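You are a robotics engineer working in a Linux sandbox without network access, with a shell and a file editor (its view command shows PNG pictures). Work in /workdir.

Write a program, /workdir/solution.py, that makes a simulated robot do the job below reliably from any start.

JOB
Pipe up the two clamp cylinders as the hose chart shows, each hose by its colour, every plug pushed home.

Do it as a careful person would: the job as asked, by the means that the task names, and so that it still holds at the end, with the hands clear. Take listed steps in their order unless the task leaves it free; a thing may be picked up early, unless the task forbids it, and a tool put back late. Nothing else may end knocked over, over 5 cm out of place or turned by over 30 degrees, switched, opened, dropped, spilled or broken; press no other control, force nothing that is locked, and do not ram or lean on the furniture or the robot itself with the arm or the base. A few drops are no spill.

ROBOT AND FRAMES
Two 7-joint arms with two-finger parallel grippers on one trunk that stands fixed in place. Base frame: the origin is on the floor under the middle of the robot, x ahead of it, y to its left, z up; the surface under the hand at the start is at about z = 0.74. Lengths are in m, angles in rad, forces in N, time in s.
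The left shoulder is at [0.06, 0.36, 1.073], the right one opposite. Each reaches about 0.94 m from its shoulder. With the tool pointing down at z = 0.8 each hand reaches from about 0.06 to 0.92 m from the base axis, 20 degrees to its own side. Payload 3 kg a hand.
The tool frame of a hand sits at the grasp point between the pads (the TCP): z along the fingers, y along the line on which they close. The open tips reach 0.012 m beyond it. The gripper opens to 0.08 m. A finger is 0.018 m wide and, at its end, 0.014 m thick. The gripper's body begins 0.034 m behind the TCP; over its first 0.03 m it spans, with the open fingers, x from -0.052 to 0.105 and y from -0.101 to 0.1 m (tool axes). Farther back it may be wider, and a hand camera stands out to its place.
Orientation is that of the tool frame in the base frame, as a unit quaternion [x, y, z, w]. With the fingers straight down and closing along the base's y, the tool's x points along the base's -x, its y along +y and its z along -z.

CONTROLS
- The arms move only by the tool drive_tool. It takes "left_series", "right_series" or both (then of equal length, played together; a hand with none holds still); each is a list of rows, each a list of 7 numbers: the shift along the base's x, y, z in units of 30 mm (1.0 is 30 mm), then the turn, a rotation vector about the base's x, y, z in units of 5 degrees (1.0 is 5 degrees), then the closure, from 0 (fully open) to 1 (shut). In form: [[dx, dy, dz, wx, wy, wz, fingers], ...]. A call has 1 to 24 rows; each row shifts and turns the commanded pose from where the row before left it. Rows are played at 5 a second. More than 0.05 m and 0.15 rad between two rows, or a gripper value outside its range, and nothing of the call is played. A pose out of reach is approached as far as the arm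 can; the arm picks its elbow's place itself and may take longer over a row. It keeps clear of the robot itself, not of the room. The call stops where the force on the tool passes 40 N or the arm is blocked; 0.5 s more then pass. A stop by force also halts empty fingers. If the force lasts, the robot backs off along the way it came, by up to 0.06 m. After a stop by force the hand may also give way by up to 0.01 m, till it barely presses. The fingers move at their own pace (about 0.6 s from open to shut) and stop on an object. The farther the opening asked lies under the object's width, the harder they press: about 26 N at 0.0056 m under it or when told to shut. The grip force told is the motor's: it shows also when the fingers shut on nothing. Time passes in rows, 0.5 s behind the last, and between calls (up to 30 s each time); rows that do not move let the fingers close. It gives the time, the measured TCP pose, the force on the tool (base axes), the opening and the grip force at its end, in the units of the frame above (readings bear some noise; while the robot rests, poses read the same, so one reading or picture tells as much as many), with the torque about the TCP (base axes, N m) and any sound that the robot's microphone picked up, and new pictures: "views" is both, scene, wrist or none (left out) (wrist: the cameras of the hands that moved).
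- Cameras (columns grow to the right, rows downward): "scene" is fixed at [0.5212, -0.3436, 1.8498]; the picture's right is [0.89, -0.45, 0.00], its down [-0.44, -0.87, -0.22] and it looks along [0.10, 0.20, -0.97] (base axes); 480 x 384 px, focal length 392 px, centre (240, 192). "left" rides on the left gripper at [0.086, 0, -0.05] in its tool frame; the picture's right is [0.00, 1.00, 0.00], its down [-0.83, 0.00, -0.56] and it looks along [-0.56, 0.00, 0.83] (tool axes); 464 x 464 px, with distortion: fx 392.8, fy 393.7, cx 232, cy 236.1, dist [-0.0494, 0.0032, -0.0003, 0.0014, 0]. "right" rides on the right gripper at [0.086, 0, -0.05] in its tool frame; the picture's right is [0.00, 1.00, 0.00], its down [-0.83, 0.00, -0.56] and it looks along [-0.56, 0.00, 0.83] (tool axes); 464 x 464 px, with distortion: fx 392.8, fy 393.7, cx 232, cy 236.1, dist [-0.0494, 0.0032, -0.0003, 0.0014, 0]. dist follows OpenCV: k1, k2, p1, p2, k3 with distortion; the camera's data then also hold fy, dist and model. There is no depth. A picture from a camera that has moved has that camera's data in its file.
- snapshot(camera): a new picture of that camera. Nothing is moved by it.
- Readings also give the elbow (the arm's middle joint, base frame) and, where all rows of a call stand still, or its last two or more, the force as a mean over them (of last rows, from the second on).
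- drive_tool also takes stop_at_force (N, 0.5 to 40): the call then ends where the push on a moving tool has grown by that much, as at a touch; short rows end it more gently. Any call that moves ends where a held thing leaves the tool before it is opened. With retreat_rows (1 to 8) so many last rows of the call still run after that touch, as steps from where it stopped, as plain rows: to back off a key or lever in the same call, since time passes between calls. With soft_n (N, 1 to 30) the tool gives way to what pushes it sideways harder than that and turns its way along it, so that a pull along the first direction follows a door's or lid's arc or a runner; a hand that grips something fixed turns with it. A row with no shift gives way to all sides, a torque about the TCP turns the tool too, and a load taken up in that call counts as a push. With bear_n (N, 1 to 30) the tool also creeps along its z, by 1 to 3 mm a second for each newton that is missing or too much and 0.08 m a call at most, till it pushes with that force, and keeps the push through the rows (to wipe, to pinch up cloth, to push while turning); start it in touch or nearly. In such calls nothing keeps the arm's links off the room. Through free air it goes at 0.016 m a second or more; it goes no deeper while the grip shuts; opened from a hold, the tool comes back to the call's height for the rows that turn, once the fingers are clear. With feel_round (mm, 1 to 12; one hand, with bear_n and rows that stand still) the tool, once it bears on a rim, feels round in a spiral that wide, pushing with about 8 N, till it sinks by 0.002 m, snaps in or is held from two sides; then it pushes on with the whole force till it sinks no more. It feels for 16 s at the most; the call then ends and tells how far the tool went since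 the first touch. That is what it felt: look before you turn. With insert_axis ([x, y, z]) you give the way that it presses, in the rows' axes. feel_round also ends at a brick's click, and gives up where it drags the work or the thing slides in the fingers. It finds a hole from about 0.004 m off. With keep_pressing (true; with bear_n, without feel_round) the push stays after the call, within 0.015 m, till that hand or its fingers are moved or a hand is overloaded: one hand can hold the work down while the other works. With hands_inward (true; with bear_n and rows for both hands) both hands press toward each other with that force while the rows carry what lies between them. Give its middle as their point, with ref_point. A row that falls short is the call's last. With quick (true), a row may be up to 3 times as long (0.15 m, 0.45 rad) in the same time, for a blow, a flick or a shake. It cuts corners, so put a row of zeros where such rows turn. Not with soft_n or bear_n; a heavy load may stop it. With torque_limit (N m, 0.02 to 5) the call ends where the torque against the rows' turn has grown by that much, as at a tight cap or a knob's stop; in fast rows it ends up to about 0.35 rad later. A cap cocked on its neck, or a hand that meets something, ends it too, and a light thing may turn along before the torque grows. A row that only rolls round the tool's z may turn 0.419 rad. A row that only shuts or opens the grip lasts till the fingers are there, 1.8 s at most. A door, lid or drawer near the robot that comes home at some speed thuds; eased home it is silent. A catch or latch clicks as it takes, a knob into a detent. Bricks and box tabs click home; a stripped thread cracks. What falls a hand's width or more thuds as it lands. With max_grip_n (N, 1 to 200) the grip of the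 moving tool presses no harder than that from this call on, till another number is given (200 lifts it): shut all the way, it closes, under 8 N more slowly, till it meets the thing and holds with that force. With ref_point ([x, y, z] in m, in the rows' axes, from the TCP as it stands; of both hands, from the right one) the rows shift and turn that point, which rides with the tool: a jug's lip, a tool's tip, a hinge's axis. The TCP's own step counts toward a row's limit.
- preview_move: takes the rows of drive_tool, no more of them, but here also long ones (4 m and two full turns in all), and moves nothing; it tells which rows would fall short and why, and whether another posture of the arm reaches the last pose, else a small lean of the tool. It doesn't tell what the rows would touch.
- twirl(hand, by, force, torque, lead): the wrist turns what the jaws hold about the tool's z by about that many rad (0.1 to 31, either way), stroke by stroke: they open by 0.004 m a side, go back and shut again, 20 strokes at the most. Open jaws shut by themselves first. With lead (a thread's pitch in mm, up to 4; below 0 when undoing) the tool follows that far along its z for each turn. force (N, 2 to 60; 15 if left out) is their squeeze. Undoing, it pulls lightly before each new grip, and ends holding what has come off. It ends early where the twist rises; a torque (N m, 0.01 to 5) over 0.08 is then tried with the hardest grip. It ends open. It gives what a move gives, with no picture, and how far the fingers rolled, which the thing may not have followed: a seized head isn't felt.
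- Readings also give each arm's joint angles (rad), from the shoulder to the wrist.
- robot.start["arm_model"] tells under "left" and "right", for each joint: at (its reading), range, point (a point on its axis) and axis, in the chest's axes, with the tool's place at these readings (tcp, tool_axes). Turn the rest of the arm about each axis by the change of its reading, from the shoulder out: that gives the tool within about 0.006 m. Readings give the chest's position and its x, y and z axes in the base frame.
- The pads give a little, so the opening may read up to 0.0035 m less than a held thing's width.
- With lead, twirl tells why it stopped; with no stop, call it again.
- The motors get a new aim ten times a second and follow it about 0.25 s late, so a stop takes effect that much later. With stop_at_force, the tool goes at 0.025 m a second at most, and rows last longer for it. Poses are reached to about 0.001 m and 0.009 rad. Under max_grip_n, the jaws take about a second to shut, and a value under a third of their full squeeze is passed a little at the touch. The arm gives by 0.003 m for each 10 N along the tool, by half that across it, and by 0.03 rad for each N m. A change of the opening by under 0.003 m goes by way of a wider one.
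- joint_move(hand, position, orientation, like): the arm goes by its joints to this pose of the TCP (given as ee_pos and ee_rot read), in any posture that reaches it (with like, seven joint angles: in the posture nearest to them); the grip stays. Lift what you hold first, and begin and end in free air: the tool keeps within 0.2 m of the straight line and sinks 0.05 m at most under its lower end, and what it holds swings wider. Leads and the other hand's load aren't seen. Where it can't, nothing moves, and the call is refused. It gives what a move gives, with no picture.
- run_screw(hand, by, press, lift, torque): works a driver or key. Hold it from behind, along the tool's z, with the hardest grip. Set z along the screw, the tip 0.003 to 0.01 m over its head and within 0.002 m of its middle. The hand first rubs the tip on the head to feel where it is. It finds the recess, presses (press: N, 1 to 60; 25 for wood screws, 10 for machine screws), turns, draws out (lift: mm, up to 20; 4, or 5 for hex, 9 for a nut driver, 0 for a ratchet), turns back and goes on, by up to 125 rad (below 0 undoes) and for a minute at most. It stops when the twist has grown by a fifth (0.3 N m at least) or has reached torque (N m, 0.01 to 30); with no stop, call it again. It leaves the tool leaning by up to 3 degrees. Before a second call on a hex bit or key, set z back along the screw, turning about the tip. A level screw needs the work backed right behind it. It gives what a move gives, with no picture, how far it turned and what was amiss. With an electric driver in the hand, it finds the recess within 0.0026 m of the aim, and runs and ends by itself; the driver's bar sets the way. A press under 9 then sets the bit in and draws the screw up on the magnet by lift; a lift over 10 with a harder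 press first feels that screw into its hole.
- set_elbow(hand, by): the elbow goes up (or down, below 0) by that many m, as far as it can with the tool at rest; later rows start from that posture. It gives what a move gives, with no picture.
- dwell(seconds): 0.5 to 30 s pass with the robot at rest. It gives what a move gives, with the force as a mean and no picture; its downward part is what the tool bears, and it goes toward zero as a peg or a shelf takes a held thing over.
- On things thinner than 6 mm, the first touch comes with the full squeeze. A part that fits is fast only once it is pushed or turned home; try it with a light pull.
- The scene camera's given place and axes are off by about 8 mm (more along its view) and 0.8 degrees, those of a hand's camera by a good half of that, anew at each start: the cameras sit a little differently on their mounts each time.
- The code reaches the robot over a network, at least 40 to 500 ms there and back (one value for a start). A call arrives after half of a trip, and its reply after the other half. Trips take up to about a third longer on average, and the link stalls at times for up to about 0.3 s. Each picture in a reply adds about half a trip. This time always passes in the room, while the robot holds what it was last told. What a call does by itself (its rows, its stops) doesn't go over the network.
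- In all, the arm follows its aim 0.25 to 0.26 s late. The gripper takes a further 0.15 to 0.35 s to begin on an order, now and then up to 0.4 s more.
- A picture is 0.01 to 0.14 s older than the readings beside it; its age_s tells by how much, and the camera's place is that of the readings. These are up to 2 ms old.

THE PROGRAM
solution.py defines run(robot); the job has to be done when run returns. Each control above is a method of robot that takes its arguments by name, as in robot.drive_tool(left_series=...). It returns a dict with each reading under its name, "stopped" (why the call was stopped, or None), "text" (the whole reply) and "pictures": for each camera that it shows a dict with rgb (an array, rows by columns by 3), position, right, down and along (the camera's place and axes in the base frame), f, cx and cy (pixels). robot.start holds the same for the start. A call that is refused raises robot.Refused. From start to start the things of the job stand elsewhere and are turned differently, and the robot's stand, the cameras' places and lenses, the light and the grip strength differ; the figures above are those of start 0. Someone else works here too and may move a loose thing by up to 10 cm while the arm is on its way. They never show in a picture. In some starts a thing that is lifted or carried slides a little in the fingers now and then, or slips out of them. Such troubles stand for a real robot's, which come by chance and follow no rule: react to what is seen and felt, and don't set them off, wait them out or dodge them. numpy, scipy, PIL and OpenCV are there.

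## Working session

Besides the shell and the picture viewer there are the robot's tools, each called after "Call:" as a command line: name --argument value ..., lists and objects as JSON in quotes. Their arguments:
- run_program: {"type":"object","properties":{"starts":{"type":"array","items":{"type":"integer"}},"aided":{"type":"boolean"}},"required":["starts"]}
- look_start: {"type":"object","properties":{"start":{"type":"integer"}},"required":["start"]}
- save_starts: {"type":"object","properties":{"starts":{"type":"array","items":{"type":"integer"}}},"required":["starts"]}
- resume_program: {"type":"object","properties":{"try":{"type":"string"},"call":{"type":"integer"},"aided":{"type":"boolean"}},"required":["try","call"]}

Start 0 reads:
time: 0.0
left_ee_pos: [0.5325, 0.245, 1.0904]
left_ee_rot: [0.0, 1.0, 0.0, 0.0]
left_force: [0.0, 0.4, -0.6]
left_ft_torque: [-0.01, 0.03, -0.04]
left_width: 0.0801
left_grip_force: 0.1
left_joint angles: [0.117, -0.199, 0.115, 2.243, 0.026, 1.098, 0.218]
left_elbow: [0.0768, 0.3495, 1.3992]
right_ee_pos: [0.5626, -0.2872, 1.026]
right_ee_rot: [0.0, 1.0, 0.0, 0.0]
right_force: [-0.5, -0.2, 0.0]
right_ft_torque: [-0.02, 0.0, 0.02]
right_width: 0.0798
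right_grip_force: 0.1
right_joint angles: [0.094, -0.066, 0.049, 2.271, 0.003, 0.937, 0.141]
right_elbow: [0.1209, -0.3485, 1.3939]
chest position: [0.0001, -0.0002, 1.0731]
chest axes: [[1.0, 0.0, 0.0], [0.0, 1.0, 0.0], [0.0, 0.0, 1.0]]
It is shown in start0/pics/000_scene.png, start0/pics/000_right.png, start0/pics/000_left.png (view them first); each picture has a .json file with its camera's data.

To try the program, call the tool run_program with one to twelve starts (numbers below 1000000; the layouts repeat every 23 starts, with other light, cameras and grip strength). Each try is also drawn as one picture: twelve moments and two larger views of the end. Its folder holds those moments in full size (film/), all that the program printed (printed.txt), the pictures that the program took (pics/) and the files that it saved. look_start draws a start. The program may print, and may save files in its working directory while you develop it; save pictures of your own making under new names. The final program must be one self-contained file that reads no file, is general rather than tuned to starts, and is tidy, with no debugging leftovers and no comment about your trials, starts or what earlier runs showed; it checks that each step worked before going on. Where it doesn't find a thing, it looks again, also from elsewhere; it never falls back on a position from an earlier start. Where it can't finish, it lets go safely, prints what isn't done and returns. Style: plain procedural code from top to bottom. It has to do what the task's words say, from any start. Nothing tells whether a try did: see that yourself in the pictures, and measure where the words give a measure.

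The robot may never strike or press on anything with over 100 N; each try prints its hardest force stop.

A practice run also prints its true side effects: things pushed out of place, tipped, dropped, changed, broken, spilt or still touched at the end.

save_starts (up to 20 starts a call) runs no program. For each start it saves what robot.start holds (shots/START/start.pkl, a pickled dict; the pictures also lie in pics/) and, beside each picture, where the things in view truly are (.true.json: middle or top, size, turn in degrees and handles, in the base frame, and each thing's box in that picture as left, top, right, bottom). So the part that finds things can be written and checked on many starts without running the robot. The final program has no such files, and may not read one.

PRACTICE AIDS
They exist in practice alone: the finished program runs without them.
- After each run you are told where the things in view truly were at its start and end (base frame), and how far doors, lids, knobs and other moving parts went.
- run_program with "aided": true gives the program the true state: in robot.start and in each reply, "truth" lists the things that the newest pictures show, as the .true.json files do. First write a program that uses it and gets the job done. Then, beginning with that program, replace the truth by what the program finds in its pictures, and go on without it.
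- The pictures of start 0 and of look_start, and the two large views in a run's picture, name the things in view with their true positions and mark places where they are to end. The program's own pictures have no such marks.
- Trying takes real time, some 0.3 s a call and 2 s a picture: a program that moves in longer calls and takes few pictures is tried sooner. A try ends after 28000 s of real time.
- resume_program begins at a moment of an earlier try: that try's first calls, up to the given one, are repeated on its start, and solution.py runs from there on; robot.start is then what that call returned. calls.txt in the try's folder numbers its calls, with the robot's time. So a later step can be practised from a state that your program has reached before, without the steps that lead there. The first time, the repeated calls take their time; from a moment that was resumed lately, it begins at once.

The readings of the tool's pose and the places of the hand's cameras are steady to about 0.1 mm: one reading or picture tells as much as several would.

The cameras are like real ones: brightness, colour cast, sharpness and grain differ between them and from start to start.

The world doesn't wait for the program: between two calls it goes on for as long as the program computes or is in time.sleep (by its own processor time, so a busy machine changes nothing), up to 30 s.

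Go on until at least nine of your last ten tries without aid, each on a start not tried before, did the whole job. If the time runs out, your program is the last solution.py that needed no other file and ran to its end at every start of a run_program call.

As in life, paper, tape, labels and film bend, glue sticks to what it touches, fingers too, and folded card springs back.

```bash
cd /workdir; ls -laR . | head -50; cat start0/pics/*.json; nproc; free -g
```

```text
.:
total 16
drwxr-xr-x  4 agent agent 4096 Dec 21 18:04 .
drwxr-xr-x 22 root  root  4096 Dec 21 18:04 ..
drwxr-xr-x  2 agent agent 4096 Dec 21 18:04 pics
drwxr-xr-x  3 agent agent 4096 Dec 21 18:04 start0

./pics:
total 8
drwxr-xr-x 2 agent agent 4096 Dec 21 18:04 .
drwxr-xr-x 4 agent agent 4096 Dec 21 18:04 ..

./start0:
total 12
drwxr-xr-x 3 agent agent 4096 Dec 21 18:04 .
drwxr-xr-x 4 agent agent 4096 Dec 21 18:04 ..
drwxr-xr-x 2 agent agent 4096 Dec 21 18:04 pics

./start0/pics:
total 780
drwxr-xr-x 2 agent agent   4096 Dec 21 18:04 .
drwxr-xr-x 3 agent agent   4096 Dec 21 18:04 ..
-rw-r--r-- 1 agent agent    273 Jan  1  1970 000_left.json
-rw-r--r-- 1 agent agent 241947 Jan  1  1970 000_left.png
-rw-r--r-- 1 agent agent    276 Jan  1  1970 000_right.json
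-rw-r--r-- 1 agent agent 236282 Jan  1  1970 000_right.png
-rw-r--r-- 1 agent agent    198 Jan  1  1970 000_scene.json
-rw-r--r-- 1 agent agent 292316 Jan  1  1970 000_scene.png
{"position": [0.4457, 0.2449, 1.1404], "right": [0.0002, 1.0, -0.001], "down": [0.8271, 0.0004, 0.5622], "along": [0.5622, -0.001, -0.8271], "f": 392.8, "cx": 232.0, "cy": 236.1, "fy": 393.7, "dist": [-0.0494, 0.0032, -0.0003, 0.0014, 0], "model": "radial", "age_s": 0.034}{"position": [0.4764, -0.2875, 1.0759], "right": [0.0003, 1.0, -0.0008], "down": [0.8269, 0.0002, 0.5623], "along": [0.5623, -0.0009, -0.8269], "f": 392.8, "cx": 232.0, "cy": 236.1, "fy": 393.7, "dist": [-0.0494, 0.0032, -0.0003, 0.0014, 0], "model": "radial", "age_s": 0.029}{"position": [0.5212, -0.3436, 1.8498], "right": [0.8907, -0.4547, 0.0], "down": [-0.443, -0.8679, -0.2249], "along": [0.1022, 0.2003, -0.9744], "f": 391.7, "cx": 240.0, "cy": 192.0, "age_s": 0.066}2
               total        used        free      shared  buff/cache   available
Mem:               3           0           3           0           0           3
Swap:              0           0           0
```

View /workdir/start0/pics/000_scene.png

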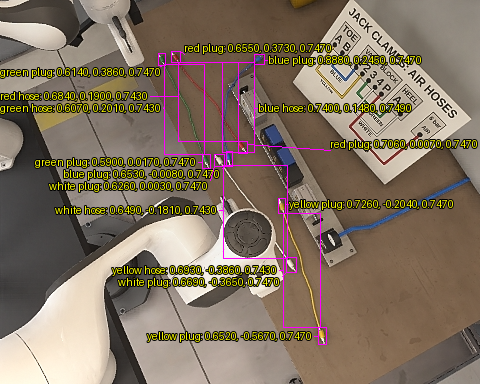

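View /workdir/start0/pics/000_right.png

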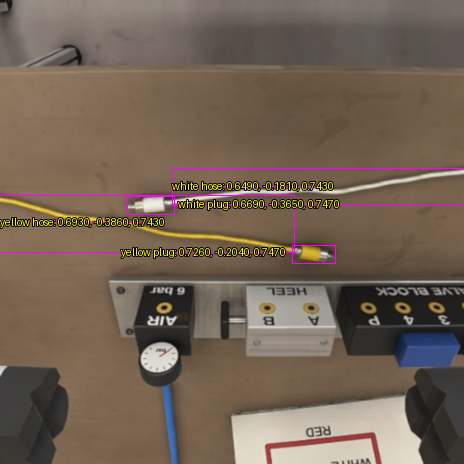

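View /workdir/start0/pics/000_left.png

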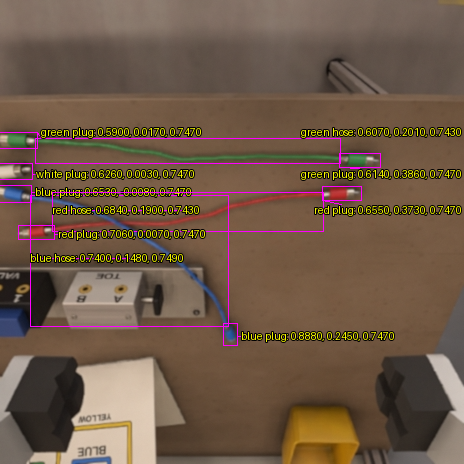

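Call:
save_starts --starts '[0,1,2,3,4,5,6,7,8,9,10,11]'

```text
shots/0: start.pkl, pics/000_scene.true.json, pics/000_right.true.json, pics/000_left.true.json
shots/1: start.pkl, pics/000_scene.true.json, pics/000_right.true.json, pics/000_left.true.json
shots/2: start.pkl, pics/000_scene.true.json, pics/000_right.true.json, pics/000_left.true.json
shots/3: start.pkl, pics/000_scene.true.json, pics/000_right.true.json, pics/000_left.true.json
shots/4: start.pkl, pics/000_scene.true.json, pics/000_right.true.json, pics/000_left.true.json
shots/5: start.pkl, pics/000_scene.true.json, pics/000_right.true.json, pics/000_left.true.json
shots/6: start.pkl, pics/000_scene.true.json, pics/000_right.true.json, pics/000_left.true.json
shots/7: start.pkl, pics/000_scene.true.json, pics/000_right.true.json, pics/000_left.true.json
shots/8: start.pkl, pics/000_scene.true.json, pics/000_right.true.json, pics/000_left.true.json
shots/9: start.pkl, pics/000_scene.true.json, pics/000_right.true.json, pics/000_left.true.json
shots/10: start.pkl, pics/000_scene.true.json, pics/000_right.true.json, pics/000_left.true.json
shots/11: start.pkl, pics/000_scene.true.json, pics/000_right.true.json, pics/000_left.true.json
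```

Call:
look_start --start 1

```text
time: 0.0
left_ee_pos: [0.5089, 0.2877, 1.0098]
left_ee_rot: [0.0, 1.0, 0.0, 0.0]
left_force: [0.0, -0.1, 0.4]
left_ft_torque: [0.0, 0.03, 0.02]
left_width: 0.0802
left_grip_force: 0.1
left_joint angles: [0.086, -0.199, 0.073, 2.463, 0.019, 0.876, 0.145]
left_elbow: [0.0771, 0.3522, 1.3976]
right_ee_pos: [0.6746, -0.1621, 1.0047]
right_ee_rot: [0.0, 1.0, 0.0, 0.0]
right_force: [-0.1, 0.9, 0.5]
right_ft_torque: [-0.01, 0.01, -0.05]
right_width: 0.0801
right_grip_force: 0.2
right_joint angles: [0.239, 0.354, 0.08, 1.765, -0.033, 1.025, 0.333]
right_elbow: [0.2407, -0.3062, 1.3423]
chest position: [0.0, 0.0002, 1.0731]
chest axes: [[1.0, 0.0, 0.0], [0.0, 1.0, 0.0], [0.0, 0.0, 1.0]]
pictures: runs/002_start1/pics/000_scene.png, runs/002_start1/pics/000_right.png, runs/002_start1/pics/000_left.png
```

```bash
cd /workdir; ls -R shots/0; cat shots/0/pics/000_scene.true.json; echo; python3 -c "
import pickle
d=pickle.load(open('shots/0/start.pkl','rb'))
for k,v in d.items():
    if k=='pictures':
        for c,p in v.items(): print(c,{a:(b if a!='rgb' else b.shape) for a,b in p.items()})
    else: print(k,repr(v))
"; python3 -V; pip list 2>/dev/null
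```

```text
shots/0:
pics
start.pkl

shots/0/pics:
000_left.json
000_left.png
000_left.true.json
000_right.json
000_right.png
000_right.true.json
000_scene.json
000_scene.png
000_scene.true.json
{"time_s": 0.0, "things": [{"name": "blue hose", "centre": [0.74, 0.148, 0.749], "corners": [[0.869, 0.24, 0.748], [0.658, 0.012, 0.747], [0.658, 0.012, 0.747], [0.869, 0.24, 0.748]], "top_z": 0.756, "box": [222, 62, 254, 152]}, {"name": "blue plug", "centre": [0.888, 0.245, 0.747], "size": [0.014, 0.014, 0.045], "yaw": -76.0, "tilt": 88, "foot_top_z": [0.737, 0.758], "box": [254, 54, 264, 64]}, {"name": "blue plug", "centre": [0.653, -0.008, 0.747], "size": [0.014, 0.014, 0.045], "yaw": 165.0, "tilt": 90, "foot_top_z": [0.737, 0.757], "box": [226, 151, 232, 166]}, {"name": "yellow hose", "centre": [0.693, -0.386, 0.743], "corners": [[0.722, -0.224, 0.747], [0.656, -0.547, 0.747], [0.656, -0.547, 0.747], [0.722, -0.224, 0.747]], "top_z": 0.747, "box": [283, 213, 320, 327]}, {"name": "yellow plug", "centre": [0.726, -0.204, 0.747], "size": [0.014, 0.014, 0.045], "yaw": -11.0, "tilt": 90, "foot_top_z": [0.739, 0.755], "box": [278, 198, 285, 213]}, {"name": "yellow plug", "centre": [0.652, -0.567, 0.747], "size": [0.014, 0.014, 0.045], "yaw": 169.0, "tilt": 90, "foot_top_z": [0.739, 0.755], "box": [318, 327, 326, 344]}, {"name": "green hose", "centre": [0.607, 0.201, 0.743], "corners": [[0.613, 0.366, 0.747], [0.591, 0.037, 0.747], [0.591, 0.037, 0.747], [0.613, 0.366, 0.747]], "top_z": 0.747, "box": [164, 64, 204, 154]}, {"name": "green plug", "centre": [0.614, 0.386, 0.747], "size": [0.014, 0.014, 0.045], "yaw": -4.0, "tilt": 90, "foot_top_z": [0.739, 0.755], "box": [158, 53, 165, 65]}, {"name": "green plug", "centre": [0.59, 0.017, 0.747], "size": [0.014, 0.014, 0.045], "yaw": 176.0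, "tilt": 90, "foot_top_z": [0.739, 0.755], "box": [202, 154, 210, 168]}, {"name": "white hose", "centre": [0.649, -0.181, 0.743], "corners": [[0.628, -0.017, 0.747], [0.628, -0.017, 0.747], [0.666, -0.345, 0.747], [0.666, -0.345, 0.747]], "top_z": 0.747, "box": [223, 165, 287, 258]}, {"name": "white plug", "centre": [0.626, 0.003, 0.747], "size": [0.014, 0.014, 0.045], "yaw": 7.0, "tilt": 90, "foot_top_z": [0.739, 0.755], "box": [214, 154, 224, 166]}, {"name": "white plug", "centre": [0.669, -0.365, 0.747], "size": [0.014, 0.014, 0.045], "yaw": -173.0, "tilt": 90, "foot_top_z": [0.739, 0.755], "box": [286, 257, 296, 272]}, {"name": "red hose", "centre": [0.684, 0.19, 0.743], "corners": [[0.656, 0.352, 0.747], [0.656, 0.352, 0.747], [0.703, 0.027, 0.747], [0.703, 0.027, 0.747]], "top_z": 0.747, "box": [178, 62, 238, 141]}, {"name": "red plug", "centre": [0.655, 0.373, 0.747], "size": [0.014, 0.014, 0.045], "yaw": 4.0, "tilt": 90, "foot_top_z": [0.739, 0.755], "box": [171, 51, 180, 62]}, {"name": "red plug", "centre": [0.706, 0.007, 0.747], "size": [0.014, 0.014, 0.045], "yaw": -173.0, "tilt": 90, "foot_top_z": [0.739, 0.755], "box": [238, 141, 247, 153]}]}
stopped None
text 'time: 0.0\nleft_ee_pos: [0.5325, 0.245, 1.0904]\nleft_ee_rot: [0.0, 1.0, 0.0, 0.0]\nleft_force: [0.0, 0.4, -0.6]\nleft_ft_torque: [-0.01, 0.03, -0.04]\nleft_width: 0.0801\nleft_grip_force: 0.1\nleft_joint angles: [0.117, -0.199, 0.115, 2.243, 0.026, 1.098, 0.218]\nleft_elbow: [0.0768, 0.3495, 1.3992]\nright_ee_pos: [0.5626, -0.2872, 1.026]\nright_ee_rot: [0.0, 1.0, 0.0, 0.0]\nright_force: [-0.5, -0.2, 0.0]\nright_ft_torque: [-0.02, 0.0, 0.02]\nright_width: 0.0798\nright_grip_force: 0.1\nright_joint angles: [0.094, -0.066, 0.049, 2.271, 0.003, 0.937, 0.141]\nright_elbow: [0.1209, -0.3485, 1.3939]\nchest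 position: [0.0001, -0.0002, 1.0731]\nchest axes: [[1.0, 0.0, 0.0], [0.0, 1.0, 0.0], [0.0, 0.0, 1.0]]'
time 0.0
left_ee_pos [0.5325, 0.245, 1.0904]
left_ee_rot [0.0, 1.0, 0.0, 0.0]
left_force [0.0, 0.4, -0.6]
left_ft_torque [-0.01, 0.03, -0.04]
left_width 0.0801
left_grip_force 0.1
left_joint angles [0.117, -0.199, 0.115, 2.243, 0.026, 1.098, 0.218]
left_elbow [0.0768, 0.3495, 1.3992]
right_ee_pos [0.5626, -0.2872, 1.026]
right_ee_rot [0.0, 1.0, 0.0, 0.0]
right_force [-0.5, -0.2, 0.0]
right_ft_torque [-0.02, 0.0, 0.02]
right_width 0.0798
right_grip_force 0.1
right_joint angles [0.094, -0.066, 0.049, 2.271, 0.003, 0.937, 0.141]
right_elbow [0.1209, -0.3485, 1.3939]
chest position [0.0001, -0.0002, 1.0731]
chest axes [[1.0, 0.0, 0.0], [0.0, 1.0, 0.0], [0.0, 0.0, 1.0]]
scene {'position': array([ 0.5212, -0.3436,  1.8498]), 'right': array([ 0.8907, -0.4547,  0.    ]), 'down': array([-0.443 , -0.8679, -0.2249]), 'along': array([ 0.1022,  0.2003, -0.9744]), 'f': 391.7, 'cx': 240.0, 'cy': 192.0, 'age_s': 0.066, 'rgb': (384, 480, 3)}
right {'position': array([ 0.4764, -0.2875,  1.0759]), 'right': array([ 3.e-04,  1.e+00, -8.e-04]), 'down': array([8.269e-01, 2.000e-04, 5.623e-01]), 'along': array([ 0.5623, -0.0009, -0.8269]), 'f': 392.8, 'cx': 232.0, 'cy': 236.1, 'fy': 393.7, 'dist': array([-0.0494,  0.0032, -0.0003,  0.0014,  0.    ]), 'model': 'radial', 'age_s': 0.029, 'rgb': (464, 464, 3)}
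left {'position': array([0.4457, 0.2449, 1.1404]), 'right': array([ 2.e-04,  1.e+00, -1.e-03]), 'down': array([8.271e-01, 4.000e-04, 5.622e-01]), 'along': array([ 0.5622, -0.001 , -0.8271]), 'f': 392.8, 'cx': 232.0, 'cy': 236.1, 'fy': 393.7, 'dist': array([-0.0494,  0.0032, -0.0003,  0.0014,  0.    ]), 'model': 'radial', 'age_s': 0.034, 'rgb': (464, 464, 3)}
arm_model {'left': {'at': [0.11729, -0.19949, 0.11554, 2.24188, 0.02566, 1.09781, 0.21886], 'range': [[-2.86234, 2.86234], [-1.72788, 1.72788], [-2.86234, 2.86234], [0.10472, 3.03687], [-2.86234, 2.86234], [-0.57596, 3.12414], [-3.64774, 2.07694]], 'point': [[0.06, 0.36, 0.0], [0.06, 0.36, 0.0], [-0.0022, 0.3673, 0.3097], [0.0765, 0.3485, 0.326], [0.4464, 0.2641, 0.2245], [0.4464, 0.2641, 0.2245], [0.5323, 0.2449, 0.1175]], 'axis': [[0.0, 0.0, -1.0], [0.117, 0.9931, 0.0], [0.1968, -0.0232, -0.9802], [0.2284, 0.9733, 0.0228], [-0.8691, 0.1933, 0.4554], [0.2171, 0.9762, 0.0], [-0.0001, 0.0, 1.0]], 'slides': [False, False, False, False, False, False, False], 'tcp': [0.5323, 0.2449, 0.0175], 'tool_axes': [[-1.0, -0.0001, -0.0001], [-0.0001, 1.0, 0.0], [0.0001, 0.0, -1.0]]}, 'right': {'at': [0.09442, -0.06615, 0.04904, 2.27067, 0.00401, 0.93689, 0.14085], 'range': [[-2.86234, 2.86234], [-1.72788, 1.72788], [-2.86234, 2.86234], [0.10472, 3.03687], [-2.86234, 2.86234], [-0.57596, 3.12414], [-3.64774, 2.07694]], 'point': [[0.06, -0.36, 0.0], [0.06, -0.36, 0.0], [0.0392, -0.362, 0.3153], [0.1207, -0.3502, 0.3208], [0.4753, -0.2995, 0.1598], [0.4753, -0.2995, 0.1598], [0.5625, -0.2872, 0.0528]], 'axis': [[0.0, 0.0, 1.0], [-0.0943, 0.9955, 0.0], [-0.0658, -0.0062, 0.9978], [-0.1428, 0.9897, -0.0032], [0.7977, 0.1132, -0.5923], [-0.1405, 0.9901, 0.0], [0.0, 0.0, -1.0]], 'slides': [False, False, False, False, False, False, False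], 'tcp': [0.5625, -0.2872, -0.0472], 'tool_axes': [[-1.0, -0.0001, 0.0], [-0.0001, 1.0, 0.0], [0.0, 0.0, -1.0]]}}
Python 3.13.15
```

```bash
cd /workdir; mkdir -p v; python3 -c "
from PIL import Image
for s in [0]:
    im=Image.open(f'shots/{s}/pics/000_scene.png'); im.resize((1440,1152),Image.LANCZOS).save('v/a.png')
W=Image.new('RGB',(480*3,384*4))
for s in range(12):
    W.paste(Image.open(f'shots/{s}/pics/000_scene.png'),(480*(s%3),384*(s//3)))
W.save('v/b.png')
"
```

```text
(no output)
```

View /workdir/v/a.png

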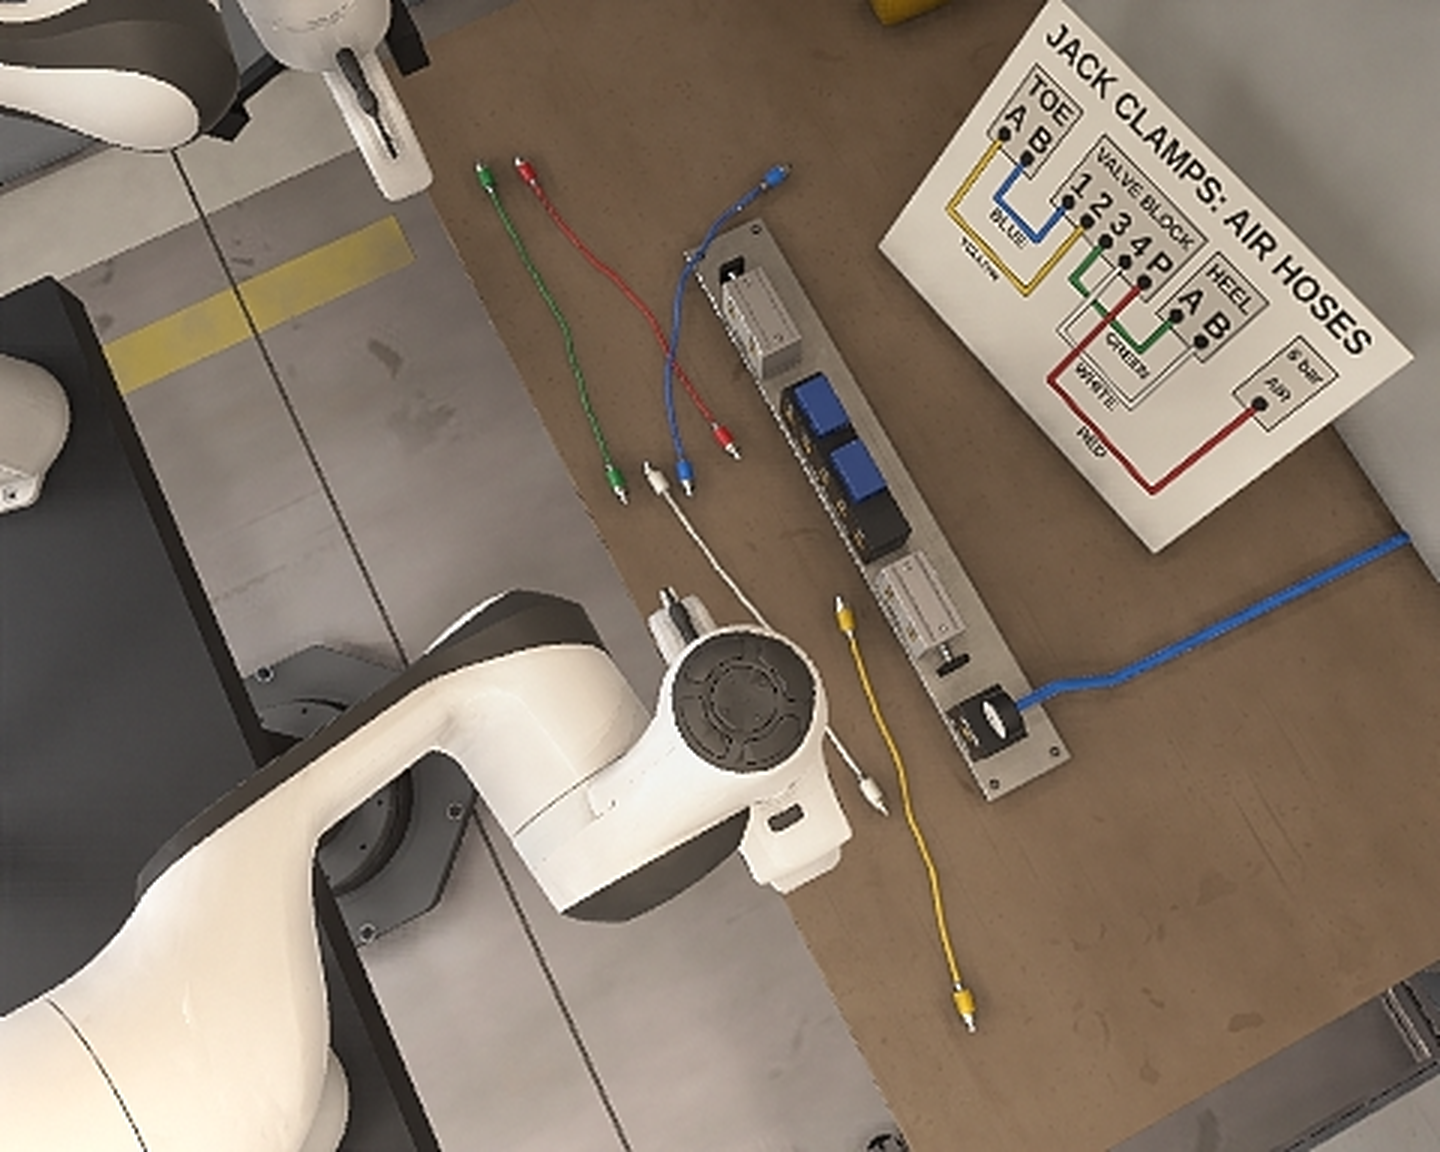

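View /workdir/v/b.png

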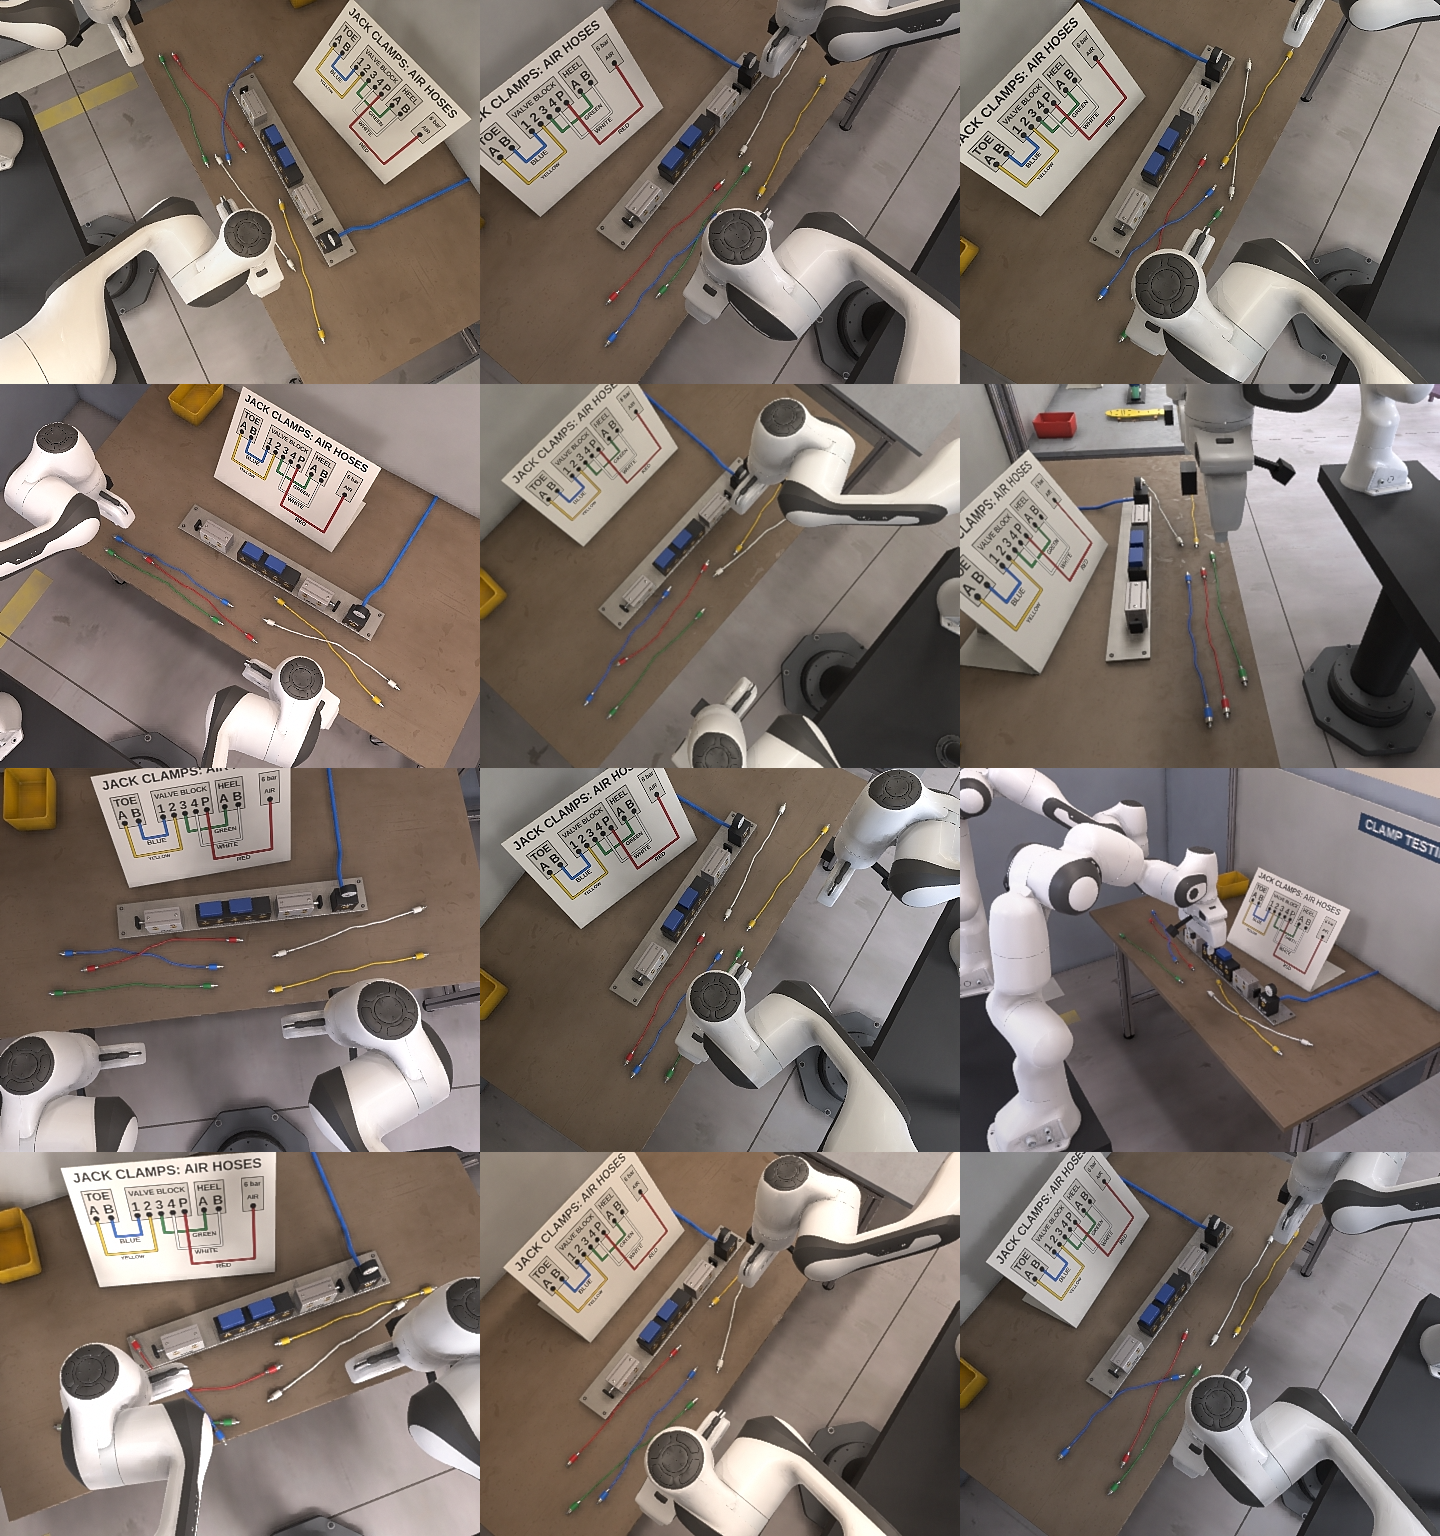

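Call:
save_starts --starts '[12,13,14,15,16,17,18,19,20,21,22,23,24,46]'

```text
shots/12: start.pkl, pics/000_scene.true.json, pics/000_right.true.json, pics/000_left.true.json
shots/13: start.pkl, pics/000_scene.true.json, pics/000_right.true.json, pics/000_left.true.json
shots/14: start.pkl, pics/000_scene.true.json, pics/000_right.true.json, pics/000_left.true.json
shots/15: start.pkl, pics/000_scene.true.json, pics/000_right.true.json, pics/000_left.true.json
shots/16: start.pkl, pics/000_scene.true.json, pics/000_right.true.json, pics/000_left.true.json
shots/17: start.pkl, pics/000_scene.true.json, pics/000_right.true.json, pics/000_left.true.json
shots/18: start.pkl, pics/000_scene.true.json, pics/000_right.true.json, pics/000_left.true.json
shots/19: start.pkl, pics/000_scene.true.json, pics/000_right.true.json, pics/000_left.true.json
shots/20: start.pkl, pics/000_scene.true.json, pics/000_right.true.json, pics/000_left.true.json
shots/21: start.pkl, pics/000_scene.true.json, pics/000_right.true.json, pics/000_left.true.json
shots/22: start.pkl, pics/000_scene.true.json, pics/000_right.true.json, pics/000_left.true.json
shots/23: start.pkl, pics/000_scene.true.json, pics/000_right.true.json, pics/000_left.true.json
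shots/24: start.pkl, pics/000_scene.true.json, pics/000_right.true.json, pics/000_left.true.json
shots/46: start.pkl, pics/000_scene.true.json, pics/000_right.true.json, pics/000_left.true.json
```

```bash
cd /workdir; python3 -c "
from PIL import Image
W=Image.new('RGB',(480*3,384*4))
for s in range(12):
    W.paste(Image.open(f'shots/{s+12}/pics/000_scene.png'),(480*(s%3),384*(s//3)))
W.save('v/b.png')
W=Image.new('RGB',(464*4,464*3))
for s in range(6):
    W.paste(Image.open(f'shots/{s}/pics/000_left.png').rotate(180),(464*2*(s%2),464*(s//2)))
    W.paste(Image.open(f'shots/{s}/pics/000_right.png').rotate(180),(464*(2*(s%2)+1),464*(s//2)))
W.save('v/a.png')
"
```

```text
(no output)
```

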